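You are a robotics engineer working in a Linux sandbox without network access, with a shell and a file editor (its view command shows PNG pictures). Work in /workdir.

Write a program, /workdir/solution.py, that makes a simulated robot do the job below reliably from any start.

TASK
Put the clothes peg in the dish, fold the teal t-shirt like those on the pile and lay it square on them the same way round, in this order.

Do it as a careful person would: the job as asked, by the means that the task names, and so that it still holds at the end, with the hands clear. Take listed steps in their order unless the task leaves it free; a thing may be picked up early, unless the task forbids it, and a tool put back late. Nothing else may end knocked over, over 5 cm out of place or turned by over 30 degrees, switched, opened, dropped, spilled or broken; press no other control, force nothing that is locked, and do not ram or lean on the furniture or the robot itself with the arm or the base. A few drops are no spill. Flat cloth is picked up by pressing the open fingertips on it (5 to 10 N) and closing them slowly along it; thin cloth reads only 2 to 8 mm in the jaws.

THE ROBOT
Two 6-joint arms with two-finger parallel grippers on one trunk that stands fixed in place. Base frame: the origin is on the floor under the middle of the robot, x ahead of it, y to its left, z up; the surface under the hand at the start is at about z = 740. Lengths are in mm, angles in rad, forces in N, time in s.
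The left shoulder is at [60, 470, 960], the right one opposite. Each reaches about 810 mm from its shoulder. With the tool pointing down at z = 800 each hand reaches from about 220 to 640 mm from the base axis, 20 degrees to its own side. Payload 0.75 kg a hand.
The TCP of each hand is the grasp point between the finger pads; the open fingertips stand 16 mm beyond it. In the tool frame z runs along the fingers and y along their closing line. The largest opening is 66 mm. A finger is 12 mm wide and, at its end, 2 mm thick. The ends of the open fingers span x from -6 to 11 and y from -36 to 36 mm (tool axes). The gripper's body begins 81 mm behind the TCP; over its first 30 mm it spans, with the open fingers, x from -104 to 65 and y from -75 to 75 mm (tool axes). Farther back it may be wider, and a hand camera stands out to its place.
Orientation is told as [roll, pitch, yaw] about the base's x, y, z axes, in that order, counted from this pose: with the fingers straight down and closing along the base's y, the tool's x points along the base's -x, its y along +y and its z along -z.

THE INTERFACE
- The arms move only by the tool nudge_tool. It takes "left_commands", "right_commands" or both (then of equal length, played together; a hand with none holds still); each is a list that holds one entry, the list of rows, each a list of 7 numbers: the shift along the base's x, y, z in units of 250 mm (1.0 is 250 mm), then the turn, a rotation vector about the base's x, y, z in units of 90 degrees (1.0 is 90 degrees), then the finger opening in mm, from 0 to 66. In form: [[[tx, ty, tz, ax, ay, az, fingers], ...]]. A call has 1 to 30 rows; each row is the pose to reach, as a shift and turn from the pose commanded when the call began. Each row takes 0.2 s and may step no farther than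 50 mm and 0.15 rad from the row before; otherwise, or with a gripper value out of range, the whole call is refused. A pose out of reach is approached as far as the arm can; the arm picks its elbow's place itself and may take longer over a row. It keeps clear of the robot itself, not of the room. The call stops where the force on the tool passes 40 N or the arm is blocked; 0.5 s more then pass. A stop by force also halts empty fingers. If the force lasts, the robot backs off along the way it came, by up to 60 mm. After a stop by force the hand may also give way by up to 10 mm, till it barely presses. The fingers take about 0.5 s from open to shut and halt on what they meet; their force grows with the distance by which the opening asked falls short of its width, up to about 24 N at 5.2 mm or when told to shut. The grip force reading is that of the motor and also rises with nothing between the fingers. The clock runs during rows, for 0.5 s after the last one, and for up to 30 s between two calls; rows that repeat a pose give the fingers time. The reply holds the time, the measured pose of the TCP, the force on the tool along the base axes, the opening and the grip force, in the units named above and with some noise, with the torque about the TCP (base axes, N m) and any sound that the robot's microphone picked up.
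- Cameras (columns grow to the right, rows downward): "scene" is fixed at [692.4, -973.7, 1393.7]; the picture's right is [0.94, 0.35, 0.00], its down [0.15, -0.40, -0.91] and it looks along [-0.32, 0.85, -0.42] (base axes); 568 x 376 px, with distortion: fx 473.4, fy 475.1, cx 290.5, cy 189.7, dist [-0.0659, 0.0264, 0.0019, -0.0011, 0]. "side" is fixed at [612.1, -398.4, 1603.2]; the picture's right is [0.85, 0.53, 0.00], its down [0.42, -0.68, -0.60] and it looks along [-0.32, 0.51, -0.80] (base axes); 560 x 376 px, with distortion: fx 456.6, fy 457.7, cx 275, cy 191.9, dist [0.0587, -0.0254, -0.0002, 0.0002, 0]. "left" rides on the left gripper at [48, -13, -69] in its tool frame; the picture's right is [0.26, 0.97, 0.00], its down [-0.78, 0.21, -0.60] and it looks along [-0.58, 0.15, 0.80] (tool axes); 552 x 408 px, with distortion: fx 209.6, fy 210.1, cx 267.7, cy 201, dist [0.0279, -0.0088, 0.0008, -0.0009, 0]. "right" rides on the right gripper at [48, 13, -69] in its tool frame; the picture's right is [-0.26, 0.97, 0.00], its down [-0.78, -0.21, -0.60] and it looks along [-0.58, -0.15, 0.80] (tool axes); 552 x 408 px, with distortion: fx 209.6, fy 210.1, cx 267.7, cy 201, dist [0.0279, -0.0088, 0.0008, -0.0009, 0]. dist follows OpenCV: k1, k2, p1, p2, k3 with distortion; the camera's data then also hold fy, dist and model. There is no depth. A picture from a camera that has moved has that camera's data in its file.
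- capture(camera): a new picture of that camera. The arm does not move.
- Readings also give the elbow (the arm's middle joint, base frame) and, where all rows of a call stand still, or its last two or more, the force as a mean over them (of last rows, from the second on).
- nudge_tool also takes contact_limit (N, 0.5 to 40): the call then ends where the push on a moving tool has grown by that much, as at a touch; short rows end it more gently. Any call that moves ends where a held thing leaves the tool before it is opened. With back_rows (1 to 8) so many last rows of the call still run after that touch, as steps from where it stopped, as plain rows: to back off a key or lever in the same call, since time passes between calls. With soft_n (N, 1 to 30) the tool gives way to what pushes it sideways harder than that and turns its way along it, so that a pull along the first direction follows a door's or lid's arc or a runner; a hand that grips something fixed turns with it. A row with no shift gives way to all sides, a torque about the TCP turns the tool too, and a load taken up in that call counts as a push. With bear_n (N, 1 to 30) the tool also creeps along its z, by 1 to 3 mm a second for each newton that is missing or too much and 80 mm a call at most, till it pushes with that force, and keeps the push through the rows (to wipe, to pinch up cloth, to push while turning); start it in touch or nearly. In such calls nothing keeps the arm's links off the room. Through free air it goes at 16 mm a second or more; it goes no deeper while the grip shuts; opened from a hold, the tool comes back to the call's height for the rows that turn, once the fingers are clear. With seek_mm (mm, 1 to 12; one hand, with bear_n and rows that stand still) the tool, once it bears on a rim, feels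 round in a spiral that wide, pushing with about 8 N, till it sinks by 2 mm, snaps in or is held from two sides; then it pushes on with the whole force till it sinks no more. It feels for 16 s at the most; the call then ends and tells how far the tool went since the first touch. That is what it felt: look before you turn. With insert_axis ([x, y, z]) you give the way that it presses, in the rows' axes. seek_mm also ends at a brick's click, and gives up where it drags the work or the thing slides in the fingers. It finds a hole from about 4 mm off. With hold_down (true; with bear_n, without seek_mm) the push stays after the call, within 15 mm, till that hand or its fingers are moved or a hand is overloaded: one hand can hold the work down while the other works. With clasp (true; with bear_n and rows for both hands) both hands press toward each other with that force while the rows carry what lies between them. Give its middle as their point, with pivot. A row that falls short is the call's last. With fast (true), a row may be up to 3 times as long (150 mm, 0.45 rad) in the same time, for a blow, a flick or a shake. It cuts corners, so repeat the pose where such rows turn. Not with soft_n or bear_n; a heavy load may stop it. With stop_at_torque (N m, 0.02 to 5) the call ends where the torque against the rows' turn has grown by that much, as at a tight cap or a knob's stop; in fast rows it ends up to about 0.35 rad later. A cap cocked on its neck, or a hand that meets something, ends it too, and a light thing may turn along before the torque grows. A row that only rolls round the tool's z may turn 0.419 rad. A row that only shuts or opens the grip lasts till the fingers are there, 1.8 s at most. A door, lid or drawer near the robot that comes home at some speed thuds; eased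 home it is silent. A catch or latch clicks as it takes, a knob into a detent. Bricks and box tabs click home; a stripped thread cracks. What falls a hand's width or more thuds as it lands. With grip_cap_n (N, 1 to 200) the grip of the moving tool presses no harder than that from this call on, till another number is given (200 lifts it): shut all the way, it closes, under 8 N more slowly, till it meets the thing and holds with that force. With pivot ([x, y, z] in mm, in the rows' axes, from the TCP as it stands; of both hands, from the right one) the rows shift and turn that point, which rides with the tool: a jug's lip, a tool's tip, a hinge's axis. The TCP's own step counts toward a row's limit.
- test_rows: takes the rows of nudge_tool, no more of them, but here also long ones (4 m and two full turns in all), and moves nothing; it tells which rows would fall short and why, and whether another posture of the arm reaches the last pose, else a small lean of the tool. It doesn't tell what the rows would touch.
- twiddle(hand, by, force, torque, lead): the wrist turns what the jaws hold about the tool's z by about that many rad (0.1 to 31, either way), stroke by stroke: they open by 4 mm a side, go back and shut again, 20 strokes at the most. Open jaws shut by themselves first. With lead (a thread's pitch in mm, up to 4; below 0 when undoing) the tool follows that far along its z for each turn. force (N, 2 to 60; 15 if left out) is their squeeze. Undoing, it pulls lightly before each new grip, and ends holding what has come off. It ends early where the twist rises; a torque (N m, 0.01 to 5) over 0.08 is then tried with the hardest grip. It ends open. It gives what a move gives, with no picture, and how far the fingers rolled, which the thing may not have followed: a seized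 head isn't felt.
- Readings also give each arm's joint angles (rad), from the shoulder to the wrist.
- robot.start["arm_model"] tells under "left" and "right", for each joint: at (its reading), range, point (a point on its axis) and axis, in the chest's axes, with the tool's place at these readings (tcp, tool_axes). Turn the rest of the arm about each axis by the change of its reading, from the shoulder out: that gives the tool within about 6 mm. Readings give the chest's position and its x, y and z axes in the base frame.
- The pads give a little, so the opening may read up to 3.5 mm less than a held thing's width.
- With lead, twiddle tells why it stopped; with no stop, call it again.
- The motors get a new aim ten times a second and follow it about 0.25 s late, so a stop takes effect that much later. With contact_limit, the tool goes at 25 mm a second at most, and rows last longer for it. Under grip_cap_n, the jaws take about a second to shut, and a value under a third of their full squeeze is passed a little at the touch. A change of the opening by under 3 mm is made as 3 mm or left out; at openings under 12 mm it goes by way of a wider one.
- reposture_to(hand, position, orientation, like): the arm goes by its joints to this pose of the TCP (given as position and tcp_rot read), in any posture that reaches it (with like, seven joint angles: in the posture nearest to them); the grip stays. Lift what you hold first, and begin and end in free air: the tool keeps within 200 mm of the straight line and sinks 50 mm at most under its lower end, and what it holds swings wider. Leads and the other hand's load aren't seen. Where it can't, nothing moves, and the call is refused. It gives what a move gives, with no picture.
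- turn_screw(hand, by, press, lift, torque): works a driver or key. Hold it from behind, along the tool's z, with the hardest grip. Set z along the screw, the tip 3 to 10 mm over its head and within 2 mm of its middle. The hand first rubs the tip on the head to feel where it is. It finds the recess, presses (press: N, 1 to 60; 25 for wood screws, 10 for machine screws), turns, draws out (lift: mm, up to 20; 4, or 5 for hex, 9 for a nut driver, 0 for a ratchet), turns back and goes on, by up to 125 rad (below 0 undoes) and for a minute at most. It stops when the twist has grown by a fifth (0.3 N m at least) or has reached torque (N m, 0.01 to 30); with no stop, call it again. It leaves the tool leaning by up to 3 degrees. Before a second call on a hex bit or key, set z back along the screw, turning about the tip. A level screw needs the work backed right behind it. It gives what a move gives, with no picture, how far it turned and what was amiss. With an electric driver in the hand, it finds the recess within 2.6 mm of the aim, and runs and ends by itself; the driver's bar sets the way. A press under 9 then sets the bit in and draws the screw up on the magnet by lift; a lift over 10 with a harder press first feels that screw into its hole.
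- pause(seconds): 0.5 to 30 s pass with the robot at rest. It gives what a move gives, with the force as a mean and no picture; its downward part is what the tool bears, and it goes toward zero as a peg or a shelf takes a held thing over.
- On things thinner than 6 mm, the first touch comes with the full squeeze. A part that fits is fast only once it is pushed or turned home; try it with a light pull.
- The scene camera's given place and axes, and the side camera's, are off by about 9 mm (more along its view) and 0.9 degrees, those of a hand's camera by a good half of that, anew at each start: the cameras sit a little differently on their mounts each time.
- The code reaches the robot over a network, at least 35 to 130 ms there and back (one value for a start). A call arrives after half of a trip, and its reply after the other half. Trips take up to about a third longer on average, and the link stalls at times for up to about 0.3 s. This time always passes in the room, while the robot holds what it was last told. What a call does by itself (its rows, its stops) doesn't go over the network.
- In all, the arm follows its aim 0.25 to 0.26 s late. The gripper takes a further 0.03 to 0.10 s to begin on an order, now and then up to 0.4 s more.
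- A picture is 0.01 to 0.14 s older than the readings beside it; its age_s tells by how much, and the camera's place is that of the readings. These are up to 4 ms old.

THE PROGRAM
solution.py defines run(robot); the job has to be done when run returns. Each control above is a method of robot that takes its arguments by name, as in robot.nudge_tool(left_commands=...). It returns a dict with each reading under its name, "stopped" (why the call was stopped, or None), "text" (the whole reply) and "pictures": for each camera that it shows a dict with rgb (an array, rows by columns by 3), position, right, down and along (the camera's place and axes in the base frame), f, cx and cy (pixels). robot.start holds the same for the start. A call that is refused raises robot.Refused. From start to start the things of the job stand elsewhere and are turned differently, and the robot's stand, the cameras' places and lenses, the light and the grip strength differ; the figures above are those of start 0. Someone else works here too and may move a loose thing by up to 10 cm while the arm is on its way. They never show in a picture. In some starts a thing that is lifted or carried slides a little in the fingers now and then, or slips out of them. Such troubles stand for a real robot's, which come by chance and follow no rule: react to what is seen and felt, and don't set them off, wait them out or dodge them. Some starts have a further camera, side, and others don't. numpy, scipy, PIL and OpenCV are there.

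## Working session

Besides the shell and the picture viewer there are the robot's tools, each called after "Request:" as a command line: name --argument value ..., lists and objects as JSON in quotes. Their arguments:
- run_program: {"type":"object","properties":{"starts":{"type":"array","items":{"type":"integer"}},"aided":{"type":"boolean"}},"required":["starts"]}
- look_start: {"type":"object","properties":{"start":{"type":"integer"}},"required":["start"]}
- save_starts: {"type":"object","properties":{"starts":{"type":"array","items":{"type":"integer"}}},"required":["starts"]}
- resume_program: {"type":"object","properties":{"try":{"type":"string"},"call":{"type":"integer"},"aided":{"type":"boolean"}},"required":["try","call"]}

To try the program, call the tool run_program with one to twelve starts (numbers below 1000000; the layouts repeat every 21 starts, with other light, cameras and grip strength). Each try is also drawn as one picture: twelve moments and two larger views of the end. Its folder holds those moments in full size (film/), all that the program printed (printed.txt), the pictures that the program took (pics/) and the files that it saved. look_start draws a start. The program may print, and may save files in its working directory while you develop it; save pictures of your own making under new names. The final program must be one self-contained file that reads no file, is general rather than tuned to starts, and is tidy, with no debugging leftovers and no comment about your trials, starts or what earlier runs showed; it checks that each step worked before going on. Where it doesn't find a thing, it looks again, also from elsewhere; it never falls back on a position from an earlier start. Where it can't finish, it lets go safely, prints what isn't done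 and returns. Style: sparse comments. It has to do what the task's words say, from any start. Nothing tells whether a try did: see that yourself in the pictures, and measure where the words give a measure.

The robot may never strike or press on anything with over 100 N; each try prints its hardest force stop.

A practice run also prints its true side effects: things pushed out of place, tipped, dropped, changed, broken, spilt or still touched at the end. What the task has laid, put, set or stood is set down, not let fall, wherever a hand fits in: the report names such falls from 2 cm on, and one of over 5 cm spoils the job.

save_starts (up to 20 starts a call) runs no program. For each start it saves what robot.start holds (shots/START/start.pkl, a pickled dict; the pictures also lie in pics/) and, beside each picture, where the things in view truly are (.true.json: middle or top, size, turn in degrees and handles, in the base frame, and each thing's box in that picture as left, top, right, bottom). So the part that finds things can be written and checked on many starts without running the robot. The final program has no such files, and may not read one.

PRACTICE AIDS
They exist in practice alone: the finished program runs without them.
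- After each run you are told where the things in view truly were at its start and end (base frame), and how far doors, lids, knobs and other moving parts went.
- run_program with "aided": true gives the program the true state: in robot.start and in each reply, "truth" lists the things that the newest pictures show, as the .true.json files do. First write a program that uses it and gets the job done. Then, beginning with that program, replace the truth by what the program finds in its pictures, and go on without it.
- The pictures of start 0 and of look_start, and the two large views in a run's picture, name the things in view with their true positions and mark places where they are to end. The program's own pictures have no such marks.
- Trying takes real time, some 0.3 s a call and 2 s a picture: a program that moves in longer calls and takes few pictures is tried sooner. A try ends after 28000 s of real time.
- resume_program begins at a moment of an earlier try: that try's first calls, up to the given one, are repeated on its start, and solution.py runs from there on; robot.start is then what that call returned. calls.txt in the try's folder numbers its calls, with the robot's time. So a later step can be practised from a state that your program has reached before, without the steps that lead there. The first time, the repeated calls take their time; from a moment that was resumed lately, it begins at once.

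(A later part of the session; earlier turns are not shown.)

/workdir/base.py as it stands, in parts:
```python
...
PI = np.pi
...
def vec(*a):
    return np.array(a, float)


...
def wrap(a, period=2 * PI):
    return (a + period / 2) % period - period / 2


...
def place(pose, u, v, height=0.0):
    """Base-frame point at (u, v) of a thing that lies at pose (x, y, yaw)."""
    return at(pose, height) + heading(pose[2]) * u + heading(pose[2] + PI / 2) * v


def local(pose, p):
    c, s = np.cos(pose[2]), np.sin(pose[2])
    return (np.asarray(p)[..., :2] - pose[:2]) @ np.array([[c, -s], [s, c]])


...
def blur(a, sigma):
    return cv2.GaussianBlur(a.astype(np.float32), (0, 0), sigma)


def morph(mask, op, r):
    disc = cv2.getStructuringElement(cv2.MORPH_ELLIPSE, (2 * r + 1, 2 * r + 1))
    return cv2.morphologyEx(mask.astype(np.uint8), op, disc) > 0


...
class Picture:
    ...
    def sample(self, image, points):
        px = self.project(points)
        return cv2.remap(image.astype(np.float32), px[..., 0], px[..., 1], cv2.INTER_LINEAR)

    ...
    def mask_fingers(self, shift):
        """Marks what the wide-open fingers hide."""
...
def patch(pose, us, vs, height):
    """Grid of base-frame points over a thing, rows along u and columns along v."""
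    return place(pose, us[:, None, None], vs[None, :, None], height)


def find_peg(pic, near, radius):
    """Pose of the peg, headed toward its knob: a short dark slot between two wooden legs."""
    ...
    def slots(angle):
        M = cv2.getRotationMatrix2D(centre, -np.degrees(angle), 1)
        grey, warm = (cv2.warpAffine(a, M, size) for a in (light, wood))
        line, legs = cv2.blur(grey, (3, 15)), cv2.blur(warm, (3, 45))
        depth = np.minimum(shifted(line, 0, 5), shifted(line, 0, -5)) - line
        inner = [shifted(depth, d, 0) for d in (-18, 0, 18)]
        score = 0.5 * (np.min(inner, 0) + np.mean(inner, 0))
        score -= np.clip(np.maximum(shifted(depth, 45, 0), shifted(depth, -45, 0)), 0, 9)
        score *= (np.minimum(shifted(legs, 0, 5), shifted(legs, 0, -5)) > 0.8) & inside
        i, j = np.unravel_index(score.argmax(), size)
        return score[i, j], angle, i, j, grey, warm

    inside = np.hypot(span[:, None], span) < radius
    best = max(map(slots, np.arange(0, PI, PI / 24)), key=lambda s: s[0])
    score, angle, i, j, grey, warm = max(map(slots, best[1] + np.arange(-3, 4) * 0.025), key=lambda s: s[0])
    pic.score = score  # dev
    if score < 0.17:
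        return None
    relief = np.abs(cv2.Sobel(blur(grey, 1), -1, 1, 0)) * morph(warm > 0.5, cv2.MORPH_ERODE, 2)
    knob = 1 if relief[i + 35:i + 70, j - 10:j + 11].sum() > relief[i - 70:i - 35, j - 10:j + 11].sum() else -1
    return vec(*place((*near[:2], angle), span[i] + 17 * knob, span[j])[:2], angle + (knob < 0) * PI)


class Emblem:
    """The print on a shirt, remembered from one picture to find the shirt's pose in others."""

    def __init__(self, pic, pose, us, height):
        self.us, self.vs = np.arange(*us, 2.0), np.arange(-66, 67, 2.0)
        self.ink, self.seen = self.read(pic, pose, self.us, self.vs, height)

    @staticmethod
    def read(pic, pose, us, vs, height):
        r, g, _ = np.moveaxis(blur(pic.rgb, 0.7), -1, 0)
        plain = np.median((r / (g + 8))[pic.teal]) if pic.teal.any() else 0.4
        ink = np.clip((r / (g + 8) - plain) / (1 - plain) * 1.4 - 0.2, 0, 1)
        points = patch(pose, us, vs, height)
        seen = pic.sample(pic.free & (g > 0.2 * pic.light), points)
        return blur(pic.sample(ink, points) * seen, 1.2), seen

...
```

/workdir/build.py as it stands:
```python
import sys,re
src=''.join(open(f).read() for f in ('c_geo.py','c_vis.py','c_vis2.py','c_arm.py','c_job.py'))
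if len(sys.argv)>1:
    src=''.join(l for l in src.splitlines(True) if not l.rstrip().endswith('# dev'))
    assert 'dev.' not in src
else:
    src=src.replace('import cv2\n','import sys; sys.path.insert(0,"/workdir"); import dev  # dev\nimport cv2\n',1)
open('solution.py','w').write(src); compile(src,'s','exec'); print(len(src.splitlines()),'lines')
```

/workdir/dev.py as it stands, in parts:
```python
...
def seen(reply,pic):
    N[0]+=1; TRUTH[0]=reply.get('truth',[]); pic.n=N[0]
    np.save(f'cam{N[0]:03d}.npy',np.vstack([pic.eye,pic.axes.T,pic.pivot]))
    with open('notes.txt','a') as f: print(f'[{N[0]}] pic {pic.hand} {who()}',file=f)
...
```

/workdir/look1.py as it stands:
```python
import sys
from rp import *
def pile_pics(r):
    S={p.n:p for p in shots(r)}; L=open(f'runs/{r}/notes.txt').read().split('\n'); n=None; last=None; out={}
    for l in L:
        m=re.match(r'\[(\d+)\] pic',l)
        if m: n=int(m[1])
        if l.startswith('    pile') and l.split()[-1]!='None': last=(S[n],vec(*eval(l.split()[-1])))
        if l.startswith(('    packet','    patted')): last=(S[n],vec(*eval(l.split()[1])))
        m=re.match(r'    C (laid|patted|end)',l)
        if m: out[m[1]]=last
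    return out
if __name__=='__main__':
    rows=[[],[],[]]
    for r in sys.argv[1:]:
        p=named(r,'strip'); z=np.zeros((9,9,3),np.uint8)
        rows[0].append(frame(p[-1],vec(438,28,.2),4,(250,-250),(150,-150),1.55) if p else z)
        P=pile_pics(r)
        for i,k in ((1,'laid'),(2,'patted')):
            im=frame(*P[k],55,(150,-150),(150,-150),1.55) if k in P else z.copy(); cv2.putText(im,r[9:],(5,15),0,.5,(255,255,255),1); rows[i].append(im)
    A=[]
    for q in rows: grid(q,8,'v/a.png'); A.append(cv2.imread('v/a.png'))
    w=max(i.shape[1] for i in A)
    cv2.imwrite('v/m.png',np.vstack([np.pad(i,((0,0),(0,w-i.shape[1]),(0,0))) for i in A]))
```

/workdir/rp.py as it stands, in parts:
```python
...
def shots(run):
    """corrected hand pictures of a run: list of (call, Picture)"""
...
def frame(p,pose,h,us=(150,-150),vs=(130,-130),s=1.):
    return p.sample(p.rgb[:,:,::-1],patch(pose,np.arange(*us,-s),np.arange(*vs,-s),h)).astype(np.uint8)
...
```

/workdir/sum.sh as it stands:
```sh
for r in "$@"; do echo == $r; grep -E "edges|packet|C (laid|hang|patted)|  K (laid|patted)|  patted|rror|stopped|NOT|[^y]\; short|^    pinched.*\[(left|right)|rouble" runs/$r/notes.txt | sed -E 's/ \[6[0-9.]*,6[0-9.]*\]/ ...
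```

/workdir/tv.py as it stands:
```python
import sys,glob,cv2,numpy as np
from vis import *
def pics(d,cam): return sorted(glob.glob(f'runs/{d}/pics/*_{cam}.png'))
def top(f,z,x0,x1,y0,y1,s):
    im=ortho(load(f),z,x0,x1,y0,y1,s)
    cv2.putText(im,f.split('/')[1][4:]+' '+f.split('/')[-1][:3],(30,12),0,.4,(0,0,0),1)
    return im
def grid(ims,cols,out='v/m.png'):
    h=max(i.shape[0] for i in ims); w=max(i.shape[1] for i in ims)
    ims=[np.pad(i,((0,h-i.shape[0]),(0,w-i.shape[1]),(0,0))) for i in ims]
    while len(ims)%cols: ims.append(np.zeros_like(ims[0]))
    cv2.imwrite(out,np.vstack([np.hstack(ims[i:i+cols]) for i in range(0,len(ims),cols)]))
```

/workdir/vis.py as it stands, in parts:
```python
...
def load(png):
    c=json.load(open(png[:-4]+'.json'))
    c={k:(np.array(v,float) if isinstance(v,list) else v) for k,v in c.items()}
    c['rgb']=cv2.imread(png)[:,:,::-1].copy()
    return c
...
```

```bash
cd /workdir; bash sum.sh $(cd runs; ls -d 022_*) 2>/dev/null | cut -c1-125; rm -f v/m.png; python3 look1.py $(cd runs; ls -d 022_*)
```

```text
== 022_start126
[44] pinch<take_cloth t=66 |l 637,181,742 lag=0,0,0 F=2,-2,2 gap=12.5 |r 298,-30,743 lag=0,0,0 F=-1,0,2 gap=13.7 stopped in r
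edges [[nan,88,89,89,90],[85,86,90,91,94]]
packet [[2,-6],0] 0.91 [[-16,-14],[8,-2]] [366,231,-0]
C laid [[92,32,47],[77,-24,53],[46,4,46],[39,-56,68],[101,-8,43]] 816
K laid [[-107,-87],[87,-104],[99,90],[-99,85]] [-10,-4] 0.27
[3.4,3.4] [3.0,3.0] [7.2,5.3] 
== 022_start127
edges [[99,95,91,90,nan],[79,78,80,78,79]]
[64] push_pile<move_pile t=110 |l 316,329,746 lag=0,0,0 F=2,-2,0 gap=66.0 stopped in row 4 (left hand): the force on the tool
packet [[4,-9],0] 0.85 [[-14,-6],[0,4]] [331,218,0]
C laid [[91,46,47],[64,-24,46],[27,4,51],[34,-56,70],[97,2,43]] 822
K laid [[-102,-94],[98,-78],[88,95],[-104,75]] [-16,-4] 0.25
[4.7,3.5] [4.5,3.4] [4.5,4.9] 
== 022_start130
edges [[nan,89,90,90,nan],[83,85,87,85,85]]
packet [[7,4],0] 0.93 [[-12,-30],[10,12]] [365,249,0]
C laid [[74,16,50],[61,-107,27],[84,-9,45],[31,-43,57],[103,14,43]] 817
K laid [[-111,-83],[92,-113],[94,102],[-107,87]] [-12,-7] 0.31
packet [[4,17],0] 0.93 [[-16,-16],[8,22]] [351,252,-0]
C patted [[75,19,50],[59,-107,28],[85,-6,44],[32,-41,55],[103,17,43]] 818
K patted [[-111,-81],[97,-92],[95,105],[-107,90]] [-11,-4] 0.31
[3.4,4.1] [3.4,3.8] [6.7,4.1] 
== 022_start132
edges [[nan,84,84,86,nan],[99,95,90,84,81]]
packet [[4,8],0] 0.87 [[-14,-10],[10,14]] [348,234,-0]
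C laid [[77,6,48],[71,-87,54],[58,-15,49],[53,-43,57],[105,20,49]] 819
K laid [[-116,-87],[94,-89],[94,102],[-101,79]] [-12,-5] 0.28
[3.5,3.3] [3.5,4.4] [6.2,7.7] 
== 022_start138
edges [[90,88,87,90,nan],[97,92,85,81,80]]
packet [[-4,-0],0] 0.87 [[-24,-18],[-2,6]] [318,232,0]
C laid [[77,8,50],[84,-55,43],[68,5,57],[33,-50,66],[82,4,48]] 819
K laid [[-110,-80],[62,-114],[79,95],[-107,82]] [-17,-7] 0.27
[4.3,3.1] [4.3,3.8] [6.2,4.1] 
== 022_start140
[45] pinch<take_cloth t=70 |l 632,175,744 lag=0,0,0 F=-4,2,3 gap=7.9 |r 298,-30,741 lag=0,0,0 F=1,2,2 gap=8.7 stopped in row 
[55] pinch<take_cloth t=85 |r 286,67,741 lag=0,0,0 F=1,4,2 gap=9.6 stopped in row 8 (right hand): the held thing left the too
[65] overview<see_strip t=108 |l 460,51,1057 lag=-6,-0,4 F=-3,3,0 gap=65.7 left hand OUT: row 11 (row 11: the arm is stretche
edges [[89,88,89,89,92],[87,93,95,96,100]]
[100] pinch<take_cloth t=168 |l 419,88,743 lag=0,0,0 F=-1,0,1 gap=13.1 |r 447,-39,747 lag=0,0,0 F=-2,-1,3 gap=11.7 stopped in
packet [[16,-4],0] 0.89 [[-6,-14],[22,6]] [359,230,-0]
C laid [[75,51,43],[83,-47,48],[47,31,47],[45,-56,65],[116,-5,42]] 819
K laid [[100,-106],[108,89],[-105,83],[-100,-90]] [-6,-3] 0.30
[3.9,3.9] [3.9,3.5] [6.6,5.2] 
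== 022_start142
edges [[nan,89,88,87,nan],[nan,nan,nan,nan,84]]
[54] pinch<take_cloth t=110 |l 603,128,746 lag=0,0,0 F=-9,6,2 gap=12.0 |r 248,59,748 lag=0,0,0 F=-1,-3,2 gap=7.8 stopped in r
edges [[nan,nan,84,86,nan],[nan,nan,nan,nan,107]]
edges [[nan,nan,86,85,nan],[nan,nan,nan,nan,116]]
raise Trouble("the shirt's sides would not stay tucked under")
<run_path>.Trouble: the shirt's sides would not stay tucked under
[4.1,3.4] [4.1,3.2] [6.2,3.5] [5.2,3.4] 
== 022_start144
edges [[92,89,88,90,nan],[84,85,84,86,90]]
packet [[10,-8],-0] 0.96 [[-12,-8],[2,2]] [315,229,0]
C laid [[70,17,45],[73,-62,46],[31,29,51],[24,-62,65],[98,-5,43]] 817
K laid [[-115,-86],[94,-95],[90,84],[-106,80]] [-19,-8] 0.27
[3.6,6.8] [3.6,3.6] [6.5,5.8] 
```

View /workdir/v/m.png

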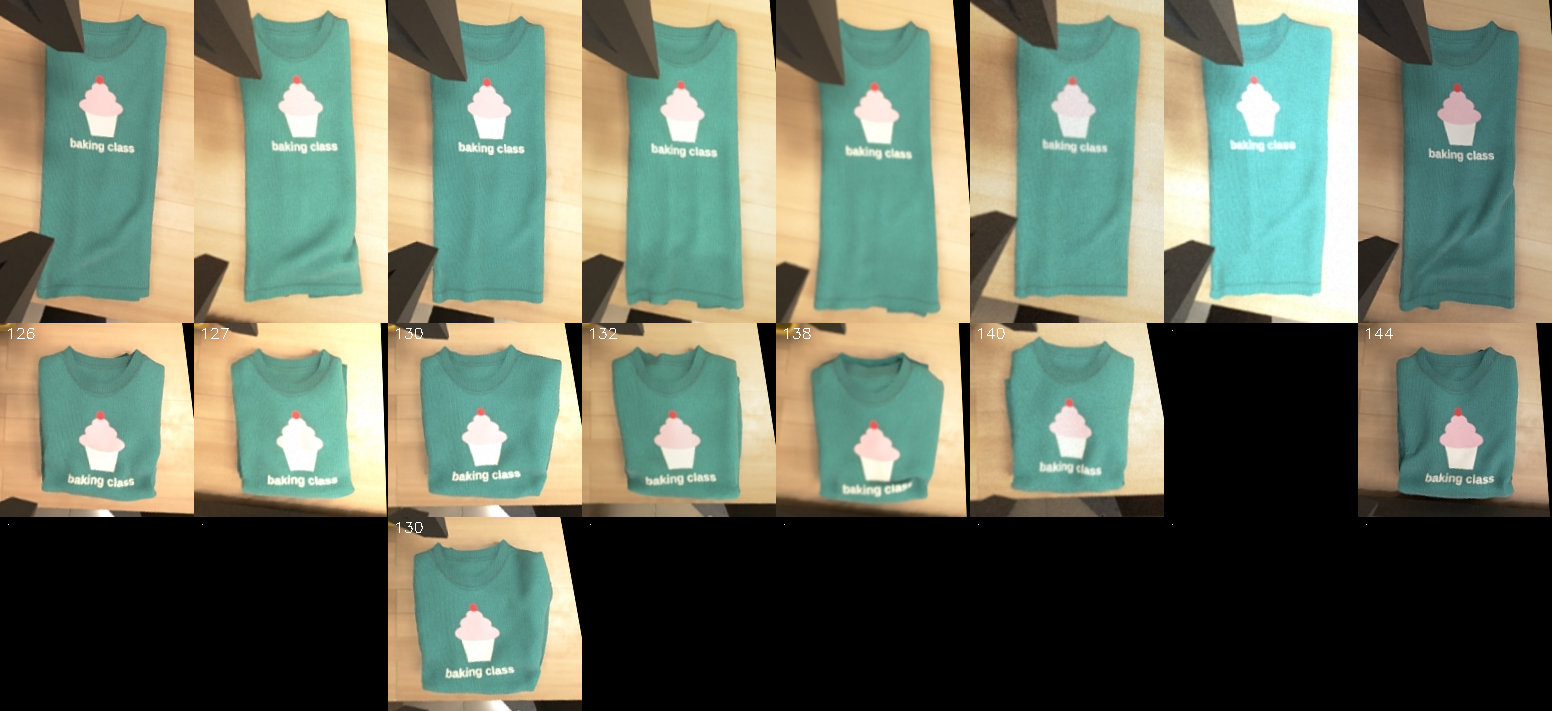

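```bash
cd /workdir; for r in 127 142 132; do echo == $r; sed -n '1,/^    shirt /p' runs/022_start$r/notes.txt | grep -vE "^    look|pic (left|right)|survey|see<|    shirt" | sed -E 's/ t=[0-9]+//; s/<put_peg_in_dish//' | cut -c1-120; done
```

```text
== 127
[1] park<sight_peg |r 330,-327,987 lag=0,-3,-7 F=5,3,1 gap=66.0
[2] sight_peg |l 295,-115,827 lag=2,-7,8 F=-4,9,0 gap=66.0
    peg left [307,-139,5.3] [289,-121,2.2] 0.63
[4] pick_peg |l 289,-116,759 lag=-0,-4,3 F=-0,2,2 gap=40.0
[5] press<pick_peg |l 290,-117,743 lag=-1,-4,-3 F=-2,6,9 gap=40.0
[6] pick_peg |l 290,-117,743 lag=-1,-4,2 F=-1,2,5 gap=40.0
[7] pick_peg |l 292,-116,743 lag=-2,-4,3 F=2,-3,3 gap=13.0
[8] pick_peg |l 288,-108,759 lag=1,-12,26 F=1,-0,-4 gap=13.0
[9] deliver_peg |l 423,296,790 lag=5,-1,5 F=5,-3,-4 gap=13.0
[10] see_dish<deliver_peg |l 563,457,886 lag=6,1,4 F=-9,1,0 gap=13.0
    dish [484,456,-1.54] [496,462,-1.54] [498,461,-1.56]
[12] deliver_peg |l 495,459,784 lag=3,2,-2 F=1,-0,2 gap=13.0
[13] press<set_peg |l 497,460,753 lag=1,1,-9 F=-3,0,14 gap=13.1
[14] set_peg<deliver_peg |l 496,459,750 lag=3,2,-6 F=-1,-0,9 gap=26.7
[15] set_peg<deliver_peg |l 495,460,819 lag=9,1,11 F=1,0,-3 gap=27.2
[16] sight_peg |l 490,480,828 lag=5,0,7 F=7,1,-2 gap=66.0
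    peg left [495,460,-1.55] [498,444,1.57] 0.44
[18] rise<overview |l 488,482,898 lag=7,-1,12 F=1,0,-3 gap=66.0
[19] overview<see |l 509,101,1021 lag=-1,-4,7 F=-4,4,-2 gap=66.0
== 142
[1] park<sight_peg |r 333,-326,988 lag=-3,-4,-8 F=5,4,0 gap=65.9
[2] sight_peg |l 281,-91,828 lag=1,-9,7 F=-2,9,1 gap=65.9
    peg left [301,-108,6.0] [284,-99,2.9] 0.71
[4] pick_peg |l 281,-94,756 lag=3,-5,6 F=-1,6,2 gap=40.2
[5] press<pick_peg |l 282,-95,742 lag=2,-4,2 F=-2,5,4 gap=40.3
[6] press<pick_peg |l 283,-95,742 lag=1,-3,-2 F=-4,9,9 gap=40.3
[7] pick_peg |l 282,-96,742 lag=1,-3,3 F=1,0,5 gap=40.2
[8] pick_peg |l 283,-95,742 lag=0,-3,3 F=-0,2,4 gap=12.9
[9] pick_peg |l 281,-88,759 lag=3,-10,26 F=0,-2,-4 gap=12.9
[10] deliver_peg |l 462,311,787 lag=4,-3,8 F=5,-2,-2 gap=12.9
[11] see_dish<deliver_peg |l 619,463,885 lag=4,2,5 F=-12,-1,-1 gap=12.9
    dish [538,462,-1.54] [538,462,-1.54] [542,463,-1.55]
[13] deliver_peg |l 541,462,783 lag=1,1,-1 F=1,-1,3 gap=12.9
[14] press<set_peg |l 541,462,749 lag=1,2,-6 F=-3,-0,11 gap=12.9
[15] set_peg<deliver_peg |l 540,462,746 lag=2,2,-2 F=-3,-0,5 gap=26.5
[16] set_peg<deliver_peg |l 540,462,814 lag=8,1,16 F=1,1,-3 gap=26.9
[17] sight_peg |l 536,482,824 lag=4,0,11 F=9,2,-2 gap=65.9
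    peg left [540,462,-1.55] [542,449,1.62] 0.50
[19] rise<overview |l 534,483,894 lag=6,-1,16 F=0,0,-4 gap=65.9
[20] overview<see |l 552,114,1021 lag=-2,-5,8 F=-11,7,-4 gap=65.9
== 132
[1] park<sight_peg |l 329,329,981 lag=1,1,-1 F=5,-4,2 gap=66.0
[2] sight_peg |r 276,-186,837 lag=4,1,-2 F=3,5,-2 gap=66.0
    peg right [298,-193,2.7] [312,-194,2.7] 0.80
[4] pick_peg |r 309,-196,770 lag=4,2,-8 F=-2,0,2 gap=40.5
[5] press<pick_peg |r 310,-194,740 lag=2,1,-11 F=-1,-1,10 gap=40.7
[6] pick_peg |r 310,-195,740 lag=2,1,-6 F=2,3,2 gap=40.3
[7] pick_peg |r 310,-198,740 lag=3,5,-5 F=0,0,2 gap=13.0
[8] pick_peg |r 305,-202,782 lag=7,9,3 F=-1,-0,-4 gap=13.0
[9] relay_peg |r 292,-150,779 lag=2,8,-4 F=-4,-5,0 gap=13.0
[10] press<set_peg |r 293,-147,741 lag=1,5,-7 F=0,-1,2 gap=13.0
[11] press<set_peg |r 294,-147,740 lag=0,5,-12 F=-3,-6,14 gap=13.2
[12] set_peg<relay_peg |r 297,-145,740 lag=-3,3,-12 F=1,-4,10 gap=26.4
[13] set_peg<relay_peg |r 294,-146,825 lag=3,9,5 F=0,-1,-4 gap=27.1
[14] rise<park |r 294,-146,863 lag=4,9,7 F=-0,-1,-3 gap=27.1
[15] park<sight_peg |r 327,-331,979 lag=3,1,1 F=1,1,-2 gap=66.0
[16] sight_peg |l 285,-119,830 lag=2,-8,5 F=-4,11,1 gap=66.0
    peg left [294,-146,-1.21] [294,-144,1.94] 0.42
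[18] pick_peg |l 290,-137,755 lag=3,-7,7 F=-4,11,2 gap=40.3
[19] press<pick_peg |l 291,-138,744 lag=3,-6,1 F=-5,13,9 gap=40.3
[20] pick_peg |l 291,-138,744 lag=3,-6,6 F=-2,6,5 gap=40.3
[21] pick_peg |l 291,-140,743 lag=2,-4,7 F=1,-4,1 gap=13.2
[22] pick_peg |l 289,-135,762 lag=5,-8,23 F=5,-10,-4 gap=13.2
[23] deliver_peg |l 466,304,790 lag=7,1,5 F=-5,0,0 gap=13.2
[24] see_dish<deliver_peg |l 618,461,884 lag=5,3,6 F=-14,0,-1 gap=13.2
    dish [538,462,-1.54] [544,462,-1.54] [546,460,-1.57]
[26] deliver_peg |l 545,458,785 lag=2,2,-3 F=1,-1,4 gap=13.2
[27] press<set_peg |l 544,458,749 lag=2,2,-5 F=2,-0,5 gap=13.0
[28] press<set_peg |l 545,458,748 lag=1,2,-8 F=-0,0,8 gap=13.0
[29] set_peg<deliver_peg |l 545,458,749 lag=1,2,-8 F=-1,-0,0 gap=27.1
[30] set_peg<deliver_peg |l 542,458,815 lag=10,2,15 F=-0,0,-5 gap=27.1
[31] sight_peg |l 539,478,825 lag=4,1,10 F=10,1,-2 gap=66.0
    peg left [542,458,-1.57] [547,434,1.52] 0.23
[33] rise<overview |l 536,478,895 lag=6,-0,15 F=-1,0,-4 gap=66.0
[34] overview<see |l 544,100,1018 lag=-1,-3,11 F=-1,2,-1 gap=66.0
```

```bash
cd /workdir; cat rp.py; ls runs/022_start142/pics | tr '\n' ' '; ls runs/022_start127/pics | tr '\n' ' '
```

```text
from base import *
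import glob,cv2
from vis import load
from tv import grid
def shots(run):
    """corrected hand pictures of a run: list of (call, Picture)"""
    fs=sorted(f for f in glob.glob(f'runs/{run}/pics/*.png') if f.endswith(('left.png','right.png')) and '/000_' not in f)
    cs=sorted(glob.glob(f'runs/{run}/cam*.npy')); out=[]
    L=[l for l in open(f'runs/{run}/notes.txt') if l.startswith('    look')]
    for f,c in zip(fs,cs):
        h=f.split('_')[-1][:-4]; p=Picture(load(f),h); a=np.load(c)
        m=[l for l in L if f'look {h}' in l][-1].split()[-1]
        p.mask_fingers(np.zeros(3) if m=='None' else vec(*eval(m)))
        p.eye,p.axes,p.pivot=a[0],a[1:4].T,a[4]; p.n=int(c[-7:-4]); p.f=f; out.append(p)
    return out
def masks(p,s=.6):
    im=p.rgb[:,:,::-1].copy(); 
    for m,c in ((p.dish,(0,0,255)),(p.teal,(255,255,0)),(p.wood,(255,0,255))):
        im[m&~morph(m,cv2.MORPH_ERODE,1)]=c
    return cv2.resize(im,None,fx=s,fy=s,interpolation=cv2.INTER_AREA)
def frame(p,pose,h,us=(150,-150),vs=(130,-130),s=1.):
    return p.sample(p.rgb[:,:,::-1],patch(pose,np.arange(*us,-s),np.arange(*vs,-s),h)).astype(np.uint8)
def draw(im,outline,u0=150,v0=130,s=1.,c=(0,0,255)):
    cv2.polylines(im,[np.int32(np.rint((vec(u0,v0)-outline)[:,::-1]/s))],True,c,1); return im
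def named(run,tag):
    """pictures taken just before a note that begins with tag"""
    S={p.n:p for p in shots(run)}; out=[]; n=None
    for l in open(f'runs/{run}/notes.txt'):
        m=re.match(r'\[(\d+)\] pic',l)
        if m: n=int(m[1])
        if l.strip().startswith(tag): out.append(S[n])
    return out
000_left.json 000_left.png 000_right.json 000_right.png 000_scene.json 000_scene.png 000_side.json 000_side.png 004_left.json 004_left.png 015_left.json 015_left.png 022_left.json 022_left.png 026_left.json 026_left.png 028_left.json 028_left.png 031_right.json 031_right.png 043_right.json 043_right.png 060_left.json 060_left.png 061_side.json 061_side.png 082_left.json 082_left.png 083_side.json 083_side.png 102_left.json 102_left.png 103_side.json 103_side.png 105_side.json 105_side.png 000_left.json 000_left.png 000_right.json 000_right.png 000_scene.json 000_scene.png 000_side.json 000_side.png 004_left.json 004_left.png 014_left.json 014_left.png 021_left.json 021_left.png 025_left.json 025_left.png 027_left.json 027_left.png 030_right.json 030_right.png 041_right.json 041_right.png 059_left.json 059_left.png 060_side.json 060_side.png 063_left.json 063_left.png 066_left.json 066_left.png 083_side.json 083_side.png 086_left.json 086_left.png 088_left.json 088_left.png 092_right.json 092_right.png 096_left.json 096_left.png 098_right.json 098_right.png 122_left.json 122_left.png 123_side.json 123_side.png 125_left.json 125_left.png 138_side.json 138_side.png 140_left.json 140_left.png 141_side.json 141_side.png 
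```

```bash
cd /workdir; cat > pg.py <<'E'
from rp import *
import sys
def pegshots(r):
    S={p.n:p for p in shots(r)}; out=[]; n=None
    for l in open(f'runs/{r}/notes.txt'):
        m=re.match(r'\[(\d+)\] pic',l)
        if m: n=int(m[1])
        if l.startswith('    peg '):
            w=l.split()
            out.append((S[n],vec(*eval(w[2])),None if w[3]=='None' else vec(*eval(w[3]))))
    return out
if __name__=='__main__':
    ims=[]
    for r in sys.argv[1:]:
        for p,g,s in pegshots(r):
            if s is None: continue
            im=frame(p,s,12,(100,-100),(35,-35),.5); cv2.putText(im,r[9:],(2,12),0,.45,(0,0,255),1)
            for u in (50,-50): cv2.line(im,(0,int(200-2*u)),(25,int(200-2*u)),(255,0,0),1)
            ims.append(im)
    grid(ims,11,'v/a.png')
E
python3 pg.py $(cd runs; ls -d 022_*)
```

```text
(no output)
```

View /workdir/v/a.png

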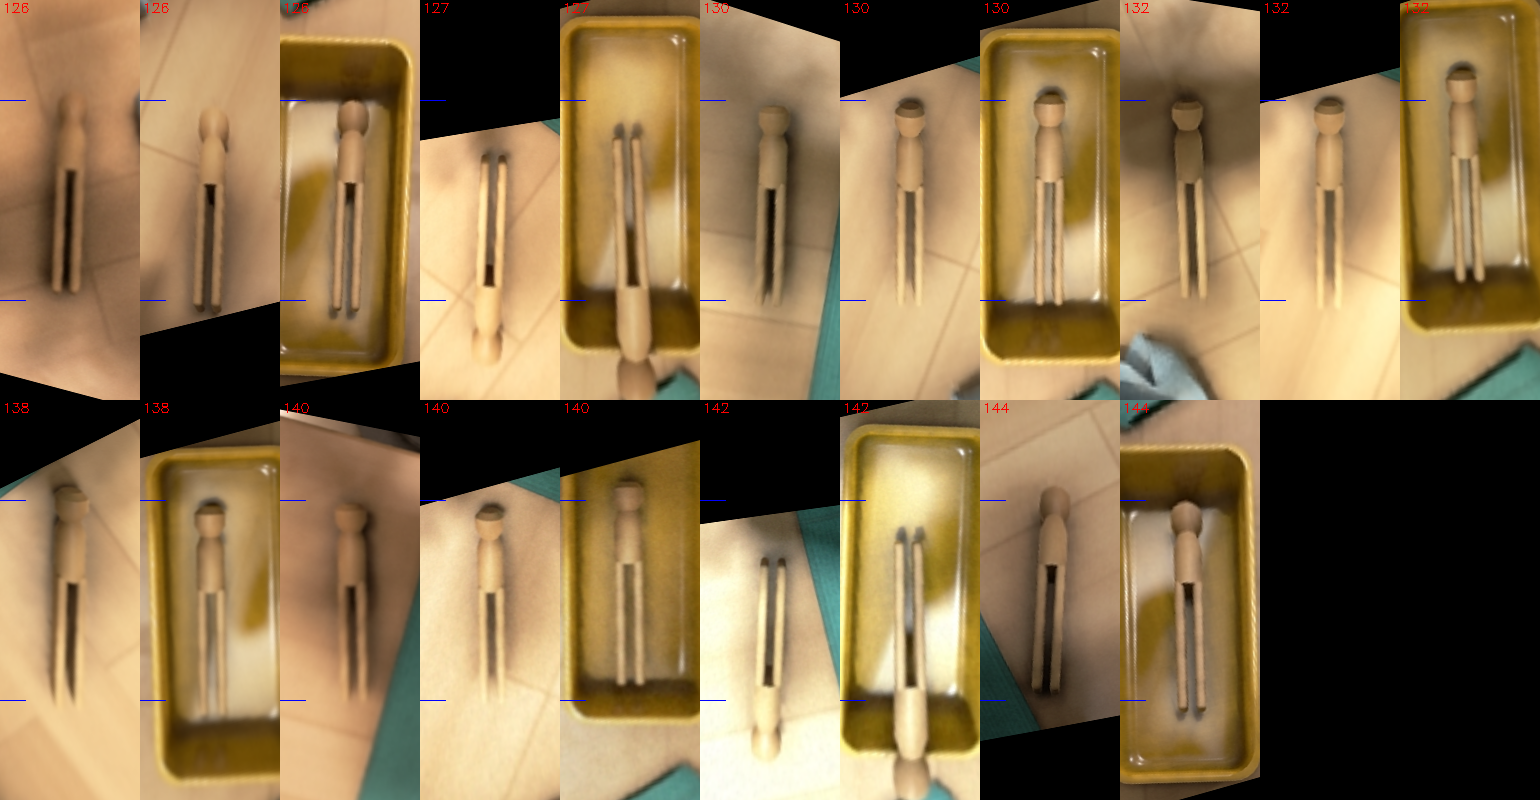

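```bash
cd /workdir; cat > pg2.py <<'E'
from pg import *
import pickle,json,os
T={}
for f in glob.glob('shots/*/pics/*.true.json'):
    k=int(f.split('/')[1])%21
    t=json.load(open(f)); t=t if isinstance(t,list) else t.get('things',t)
    for q in t:
        if q['name']=='clothes peg': T[k]=vec(*q['centre'][:2],np.radians(q['yaw'])+PI)
print(sorted(T))
D=[]; seen=set()
for r in sorted(os.listdir('runs'))[::-1]:
    if not os.path.exists(f'runs/{r}/notes.txt'): continue
    k=int(r.split('start')[1].split('_')[0])
    if k in seen: continue
    try: P=pegshots(r)
    except Exception as e: continue
    if not P: continue
    seen.add(k)
    for i,(p,g,s) in enumerate(P):
        if s is not None: D.append((r,i,p,s,T.get(k%21) if i==0 else None))
pickle.dump((D,T),open('pegs.pkl','wb')); print(len(D),len(seen))
E
python3 pg2.py; ls shots | tr '\n' ' '; ls -la pegs.pkl
```

```text
[0, 1, 2, 3, 4, 5, 6, 7, 8, 9, 10, 11, 12, 13, 14, 15, 16, 17, 18, 19]
59 22
0 1 10 11 12 13 14 15 16 17 18 19 2 3 4 5 6 7 8 9 -rw-r--r-- 1 agent agent 119649541 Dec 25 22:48 pegs.pkl
```

```bash
cd /workdir; cat > pg3.py <<'E'
from base import *
import pickle,inspect,base
from tv import grid
D,T=pickle.load(open('pegs.pkl','rb'))
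ims=[]
for n,(r,i,p,s,t) in enumerate(D):
    im=p.sample(p.rgb[:,:,::-1],patch(s,np.arange(90,-90,-.75),np.arange(22,-22,-.75),12)).astype(np.uint8)
    cv2.putText(im,str(n),(2,12),0,.45,(0,0,255),1); ims.append(im)
grid(ims,20,'v/a.png')
print([(n,np.round(local(s,t)).tolist(),round(wrap(s[2]-t[2]),2)) for n,(r,i,p,s,t) in enumerate(D) if t is not None])
E
python3 pg3.py
```

```text
[(0, [5.0, -4.0], np.float64(0.06)), (2, [-31.0, 2.0], np.float64(-3.1)), (4, [-3.0, -4.0], np.float64(-0.04)), (7, [12.0, 6.0], np.float64(0.03)), (9, [-1.0, -6.0], np.float64(-0.04)), (12, [-3.0, -2.0], np.float64(0.04)), (15, [-30.0, 3.0], np.float64(-3.11)), (17, [5.0, 4.0], np.float64(0.03)), (20, [-3.0, -2.0], np.float64(-0.02)), (23, [-4.0, -1.0], np.float64(0.01)), (26, [1.0, -5.0], np.float64(0.06)), (29, [-9.0, -1.0], np.float64(-0.03)), (32, [-1.0, -11.0], np.float64(-0.06)), (35, [-7.0, -0.0], np.float64(-0.08)), (38, [-7.0, 7.0], np.float64(-0.01)), (40, [-2.0, -2.0], np.float64(0.02)), (43, [-6.0, 4.0], np.float64(-0.01)), (45, [15.0, 7.0], np.float64(0.06)), (47, [-7.0, -8.0], np.float64(-0.04)), (50, [-3.0, -6.0], np.float64(0.02)), (53, [-6.0, -1.0], np.float64(0.04)), (56, [-5.0, 4.0], np.float64(-0.07))]
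```

View /workdir/v/a.png

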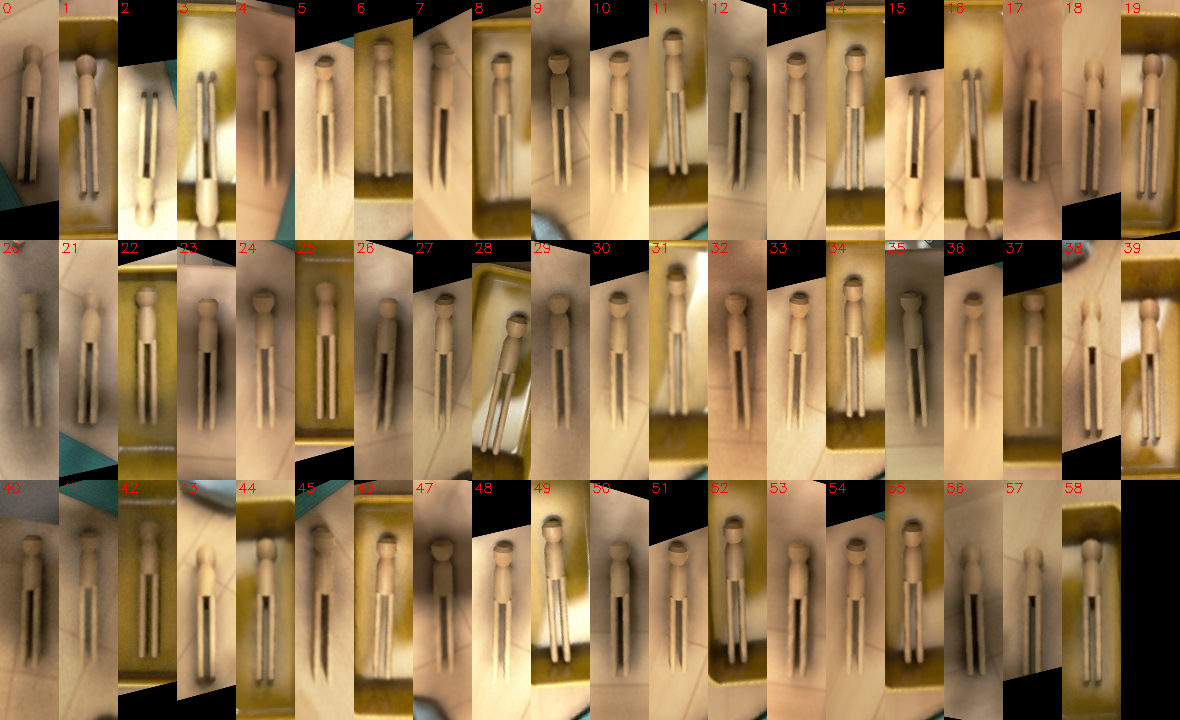

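```bash
cd /workdir; cat > pg4.py <<'E'
from base import *
import pickle
from vis import load
import glob
D,T=pickle.load(open('pegs.pkl','rb'))
S=[(n,p,s,-1 if n in(2,3,15,16) else 1) for n,(r,i,p,s,t) in enumerate(D)]
def feats(p,s):
    us,vs=np.arange(-110,111.),np.arange(-16,17.)
    pts=patch((*place(s,-17,0)[:2],s[2]),us,vs,12)
    g=p.sample(np.log(p.rgb.sum(-1)+30.),pts); ok=p.sample(p.free,pts)>.9
    line=cv2.blur(g,(3,3)); depth=(line[:,11]+line[:,21])/2-line[:,16]
    level=.35*np.median(depth[92:129])
    ends=[np.argmax(np.r_[depth[110+k*15::k][:30]<level,True])+15 for k in(-1,1)]
    gv=cv2.Sobel(cv2.blur(g,(1,7)),-1,1,0)/8; gu=cv2.Sobel(cv2.blur(g,(5,1)),-1,0,1)/8
    good=morph(ok,cv2.MORPH_ERODE,4); gv*=good; gu*=good
    out=[]
    for k,e in zip((-1,1),ends):
        w=110+k*(e+np.arange(7,36))
        L,R=np.abs(gv[w,6:13]).max(1),np.abs(gv[w,20:27]).max(1)
        out.append([np.minimum(L,R).mean(),(L+R).mean()/2,np.abs(gu[w,12:21]).mean(), np.abs(np.diff(gv[w,5:28],axis=1)).mean(), np.abs(np.diff(gv[w[:16],5:28].mean(0))).mean()])
    return ends,np.array(out)
R=[]
for n,p,s,y in S:
    ends,f=feats(p,s); r=y*np.log((f[1]+.001)/(f[0]+.001)); R.append(r)
    if r.min()<.3 or n in(2,3,15,16): print(n,ends,np.round(r,2),np.round(f[:,0],3))
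R=np.array(R); print(R.min(0).round(2),np.median(R,0).round(2))
E
python3 pg4.py
```

```text
0 [np.int64(24), np.int64(36)] [ 1.68  1.43 -0.05  1.33  0.89] [0.018 0.103]
1 [np.int64(35), np.int64(27)] [ 2.02  1.96 -0.6   1.79  1.75] [0.019 0.152]
2 [np.int64(27), np.int64(34)] [ 1.42  1.35 -0.13  1.64  1.35] [0.057 0.013]
3 [np.int64(27), np.int64(15)] [ 0.54  0.53 -0.48 -0.12 -0.18] [0.329 0.192]
6 [np.int64(27), np.int64(35)] [ 1.84  1.79 -0.47  1.37  1.59] [0.012 0.079]
8 [np.int64(15), np.int64(21)] [ 0.78  0.64 -0.68  0.3   0.02] [0.051 0.113]
11 [np.int64(26), np.int64(28)] [ 1.99  1.94 -0.62  1.53  1.69] [0.011 0.086]
14 [np.int64(38), np.int64(27)] [ 1.56  1.64 -0.69  1.32  1.52] [0.017 0.084]
15 [np.int64(27), np.int64(36)] [1.8  2.   1.04 2.22 1.74] [0.057 0.008]
16 [np.int64(26), np.int64(15)] [ 1.02  0.92 -0.69 -0.1   0.02] [0.322 0.116]
17 [np.int64(24), np.int64(33)] [ 1.61  1.49 -0.45  1.45  1.53] [0.009 0.05 ]
19 [np.int64(43), np.int64(27)] [ 3.21  1.96 -0.4   2.02  1.48] [0.004 0.127]
20 [np.int64(29), np.int64(27)] [1.28 1.56 0.01 1.07 1.55] [0.012 0.047]
21 [np.int64(32), np.int64(31)] [ 1.09  0.98 -0.26  0.92  1.31] [0.013 0.042]
22 [np.int64(31), np.int64(30)] [ 2.18  2.17 -0.88  1.55  1.61] [0.013 0.128]
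23 [np.int64(28), np.int64(24)] [ 2.58  2.58 -0.08  1.88  2.08] [0.008 0.115]
25 [np.int64(28), np.int64(36)] [ 2.65  2.4  -1.04  1.8   1.75] [0.007 0.109]
26 [np.int64(20), np.int64(23)] [ 0.4   0.79 -0.05  0.42  0.33] [0.049 0.074]
28 [np.int64(35), np.int64(27)] [-1.01 -0.42 -1.51 -0.92 -0.61] [0.053 0.019]
31 [np.int64(27), np.int64(38)] [ 1.93  1.9  -0.83  1.5   1.74] [0.012 0.089]
34 [np.int64(29), np.int64(35)] [ 1.81  1.87 -0.54  1.45  1.54] [0.014 0.088]
35 [np.int64(18), np.int64(27)] [2.24 1.54 0.04 0.89 0.35] [0.015 0.149]
37 [np.int64(33), np.int64(28)] [ 2.42  2.38 -0.61  1.61  1.86] [0.007 0.093]
39 [np.int64(19), np.int64(23)] [ 0.36  0.49 -0.37 -0.09 -0.56] [0.113 0.162]
42 [np.int64(26), np.int64(37)] [ 2.78  2.53 -0.8   1.68  1.55] [0.005 0.099]
44 [np.int64(42), np.int64(21)] [ 2.12  1.85 -0.53  1.51  1.03] [0.012 0.104]
46 [np.int64(34), np.int64(21)] [ 1.19  1.19 -1.37  0.9   1.  ] [0.026 0.087]
47 [np.int64(31), np.int64(21)] [2.23 2.05 0.1  2.   2.87] [0.02  0.192]
49 [np.int64(31), np.int64(21)] [ 1.71  1.76 -0.5   1.78  1.87] [0.012 0.069]
52 [np.int64(36), np.int64(31)] [ 1.79  1.84 -0.26  1.63  1.67] [0.012 0.077]
55 [np.int64(33), np.int64(30)] [ 2.39  2.15 -0.41  1.76  1.73] [0.008 0.1  ]
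56 [np.int64(32), np.int64(22)] [ 1.28  1.3  -0.53  1.22  1.06] [0.014 0.052]
58 [np.int64(42), np.int64(21)] [ 2.37  2.   -0.62  1.56  1.29] [0.01  0.114]
[-1.01 -0.42 -1.51 -0.92 -0.61] [2.01 1.92 0.01 1.56 1.61]
```

```bash
cd /workdir; cat > pg4.py <<'E'
from base import *
import pickle
D,T=pickle.load(open('pegs.pkl','rb'))
S=[(n,p,s,-1 if n in(2,3,15,16) else 1) for n,(r,i,p,s,t) in enumerate(D)]
def feats(p,s,ch,a,b,w):
    us,vs=np.arange(-110,111.),np.arange(-16,17.)
    pts=patch((*place(s,-17,0)[:2],s[2]),us,vs,12)
    g=p.sample(np.log(p.rgb.sum(-1)+30.) if ch=='s' else np.log(p.rgb[...,0]+12.),pts); ok=p.sample(p.free,pts)>.9
    gv=np.abs(cv2.Sobel(cv2.blur(g,(1,7)),-1,1,0))/8*morph(ok,cv2.MORPH_ERODE,4)
    both=np.minimum(gv[:,16-w:13].max(1),gv[:,20:17+w].max(1))
    return both[110-b:110-a+1].mean(),both[110+a:110+b+1].mean()
for ch in 'sr':
  for a,b,w in ((36,66,10),(40,68,10),(44,68,10),(40,68,12),(42,62,11)):
    R=np.array([y*np.log((f[1]+.001)/(f[0]+.001)) for n,p,s,y in S for f in [feats(p,s,ch,a,b,w)]])
    o=np.argsort(R)[:6]; print(ch,a,b,w,[(int(k),round(float(R[k]),1)) for k in o],np.median(R).round(1))
E
python3 pg4.py
```

```text
s 36 66 10 [(28, -0.7), (43, 0.1), (2, 0.3), (15, 0.4), (56, 0.6), (39, 0.8)] 1.8
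s 40 68 10 [(28, -0.7), (43, 0.3), (15, 0.9), (39, 1.0), (21, 1.1), (20, 1.1)] 1.8
s 44 68 10 [(28, -0.8), (43, 0.8), (20, 0.9), (26, 1.0), (4, 1.2), (21, 1.2)] 2.0
s 40 68 12 [(28, -1.1), (43, 0.3), (2, 0.8), (20, 0.9), (15, 0.9), (39, 1.0)] 1.7
s 42 62 11 [(28, -1.2), (43, 0.4), (20, 0.9), (21, 1.0), (26, 1.1), (44, 1.1)] 2.0
r 36 66 10 [(28, -0.8), (2, -0.1), (43, -0.1), (15, 0.1), (56, 0.5), (39, 0.7)] 2.0
r 40 68 10 [(28, -0.8), (43, 0.0), (15, 0.5), (2, 0.6), (21, 0.7), (39, 0.8)] 1.9
r 44 68 10 [(28, -0.8), (43, 0.4), (21, 0.7), (20, 1.0), (2, 1.0), (26, 1.1)] 2.2
r 40 68 12 [(28, -1.1), (43, 0.0), (2, 0.2), (15, 0.5), (21, 0.7), (39, 0.8)] 1.9
r 42 62 11 [(28, -1.1), (43, 0.1), (21, 0.6), (15, 0.8), (2, 0.9), (39, 1.0)] 2.0
```

```bash
cd /workdir; cat > pg5.py <<'E'
from base import *
import pickle
from tv import grid
D,T=pickle.load(open('pegs.pkl','rb'))
def trace_peg(pic, slot):
    """From the slot's pose to the peg's: its two flanks run on past the slot at the knob's end only."""
    light = np.log(pic.rgb.sum(-1) + 30.0)
    us, vs = np.arange(-100, 101.0), np.arange(-16, 17.0)
    best = (-1, None); alt={1:-1,-1:-1}
    for yaw in slot[2] + np.arange(-0.3, 0.31, 0.03):
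        points = patch((*slot[:2], yaw), us, vs, 12)
        seen = morph(pic.sample(pic.free, points) > 0.9, cv2.MORPH_ERODE, 4)
        slope = np.abs(cv2.Sobel(cv2.blur(pic.sample(light, points), (1, 7)), -1, 1, 0)) * seen
        flanks = np.minimum(slope[:, 7:12].max(1), slope[:, 21:26].max(1))
        flanks = np.sqrt(flanks)
        for u in (*range(-28, -10, 2), *range(12, 29, 2)):
            score = flanks[np.abs(us - u) < 48].mean() - 0.25 * flanks[np.abs(np.abs(us - u) - 60) < 9].mean()
            alt[np.sign(u)]=max(alt[np.sign(u)],score)
            if score > best[0]:
                best = (score, vec(*place((*slot[:2], yaw), u, 0)[:2], yaw + (u < 0) * PI))
    return best[1],(alt[1]-alt[-1])/best[0]
ims=[];M=[];E=[]
for n,(r,i,p,s,t) in enumerate(D):
    q,m=trace_peg(p,vec(*place(s,-17,0)[:2],s[2])); M.append((round(float(m*(-1 if n in(2,3,15,16) else 1)),2),n))
    im=p.sample(p.rgb[:,:,::-1],patch(q,np.arange(75,-75,-.75),np.arange(22,-22,-.75),12)).astype(np.uint8)
    for u in (50,-50): cv2.line(im,(0,int(100-u/.75)),(12,int(100-u/.75)),(255,0,0),1)
    cv2.putText(im,str(n),(2,12),0,.45,(0,0,255),1); ims.append(im)
    if t is not None: E.append(int(local(q,t)[0]))
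grid(ims,20,'v/a.png'); print(sorted(M)[:8],E)
E
python3 pg5.py
```

```text
[(-0.03, 28), (-0.01, 45), (0.0, 43), (0.03, 2), (0.06, 15), (0.07, 14), (0.07, 44), (0.08, 21)] [6, 2, -5, 1, -3, 1, 0, 4, 0, 0, 6, -13, -4, -12, -1, -1, -1, -42, -8, 1, -1, 0]
```

View /workdir/v/a.png

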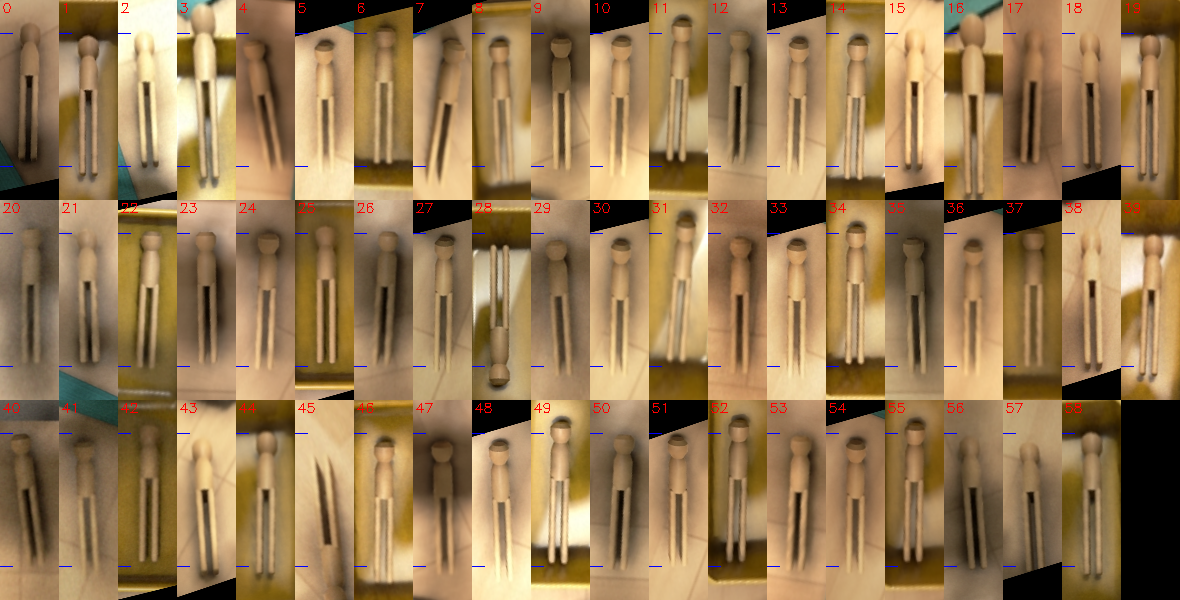

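```bash
cd /workdir; python3 - <<'E'
def sub(s,o,n):
    assert s.count(o)==1,(s.count(o),o)
    return s.replace(o,n)
s=open('c_vis2.py').read()
i=s.index('    relief = '); j=s.index('class Emblem')
s=s[:i]+'''    slot = vec(*place((*near[:2], angle), span[i], span[j])[:2], angle)
    odds = knob_odds(pic, slot) + (0.9 * np.cos(near[2] - angle) if len(near) > 2 else 0)
    pic.odds = knob_odds(pic, slot), odds  # dev
    return vec(*place(slot, 18 * np.sign(odds), 0)[:2], angle + (odds < 0) * PI)


def knob_odds(pic, slot):
    """Log odds that the knob lies ahead of the slot: the peg's two flanks run on at that end only."""
    points = patch(slot, np.arange(-75, 76.0), np.arange(-16, 17.0), 12)
    grey = cv2.blur(pic.sample(np.log(pic.rgb.sum(-1) + 30.0), points), (1, 7))
    slope = np.abs(cv2.Sobel(grey, -1, 1, 0)) * morph(pic.sample(pic.free, points) > 0.9, cv2.MORPH_ERODE, 4)
    flanks = np.minimum(slope[:, 6:13].max(1), slope[:, 20:27].max(1)) + 0.008
    return np.log(flanks[-32:-7].mean() / flanks[7:32].mean())


'''+s[j:]
s=sub(s,'return score[i, j], angle, i, j, grey, warm','return score[i, j], angle, i, j')
s=sub(s,'score, angle, i, j, grey, warm = max','score, angle, i, j = max')
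open('c_vis2.py','w').write(s)
E
python3 build.py; cp solution.py base.py; cat > pg6.py <<'E'
from base import *
import pickle,glob,os
from vis import load
D,T=pickle.load(open('pegs.pkl','rb'))
R=[];seen=set()
for f in sorted(glob.glob('shots/*/pics/*right.png'))+sorted(glob.glob('runs/*/pics/000_right.png')):
    k=int(f.split('/')[1].split('start')[-1].split('_')[0])
    if k in seen: continue
    seen.add(k); p=Picture(load(f),'right'); p.mask_fingers(np.zeros(3))
    s=find_peg(p,vec(380,-150),260); t=T[k%21]
    R.append((k,None if s is None else round(float(abs(p.odds[0])*np.sign(np.cos(s[2]-t[2]))),1)))
print(R)
print([(n,round(float(knob_odds(p,vec(*place(s,-17,0)[:2],s[2]))),1)) for n,(r,i,p,s,t) in enumerate(D) if n in (2,3,15,16,28,43)])
E
python3 pg6.py
```

```text
1211 lines
[(0, 1.7), (1, 0.8), (10, 1.1), (11, 2.3), (12, 1.5), (13, 1.7), (14, 0.0), (15, 2.5), (16, 3.3), (17, 0.8), (18, 3.0), (19, 1.3), (2, 1.9), (3, 1.7), (4, 2.3), (5, 2.2), (6, -0.3), (7, 1.1), (8, -1.5), (9, 1.6), (21, 2.1), (42, 1.9), (25, 1.3), (46, 2.3), (67, 1.8), (88, 1.8), (115, 0.2), (136, 1.4), (31, 0.5), (57, 2.1), (73, 1.3), (94, 0.8), (108, 1.8), (131, 1.8), (155, 0.3), (76, 2.0), (68, 1.6), (90, -0.1), (43, 0.9), (65, 1.2), (24, 1.2), (26, 1.7), (27, -0.4), (29, 1.4), (33, 1.9), (36, 2.2), (28, 1.9), (30, 1.3), (32, 1.8), (34, 1.5), (126, 1.4), (127, 1.0), (130, 1.7), (132, -0.1), (138, 3.4), (140, 1.7), (142, 2.5), (144, 1.3)]
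[(2, -1.6), (3, -1.7), (15, -1.8), (16, -1.5), (28, -0.8), (43, 0.8)]
```

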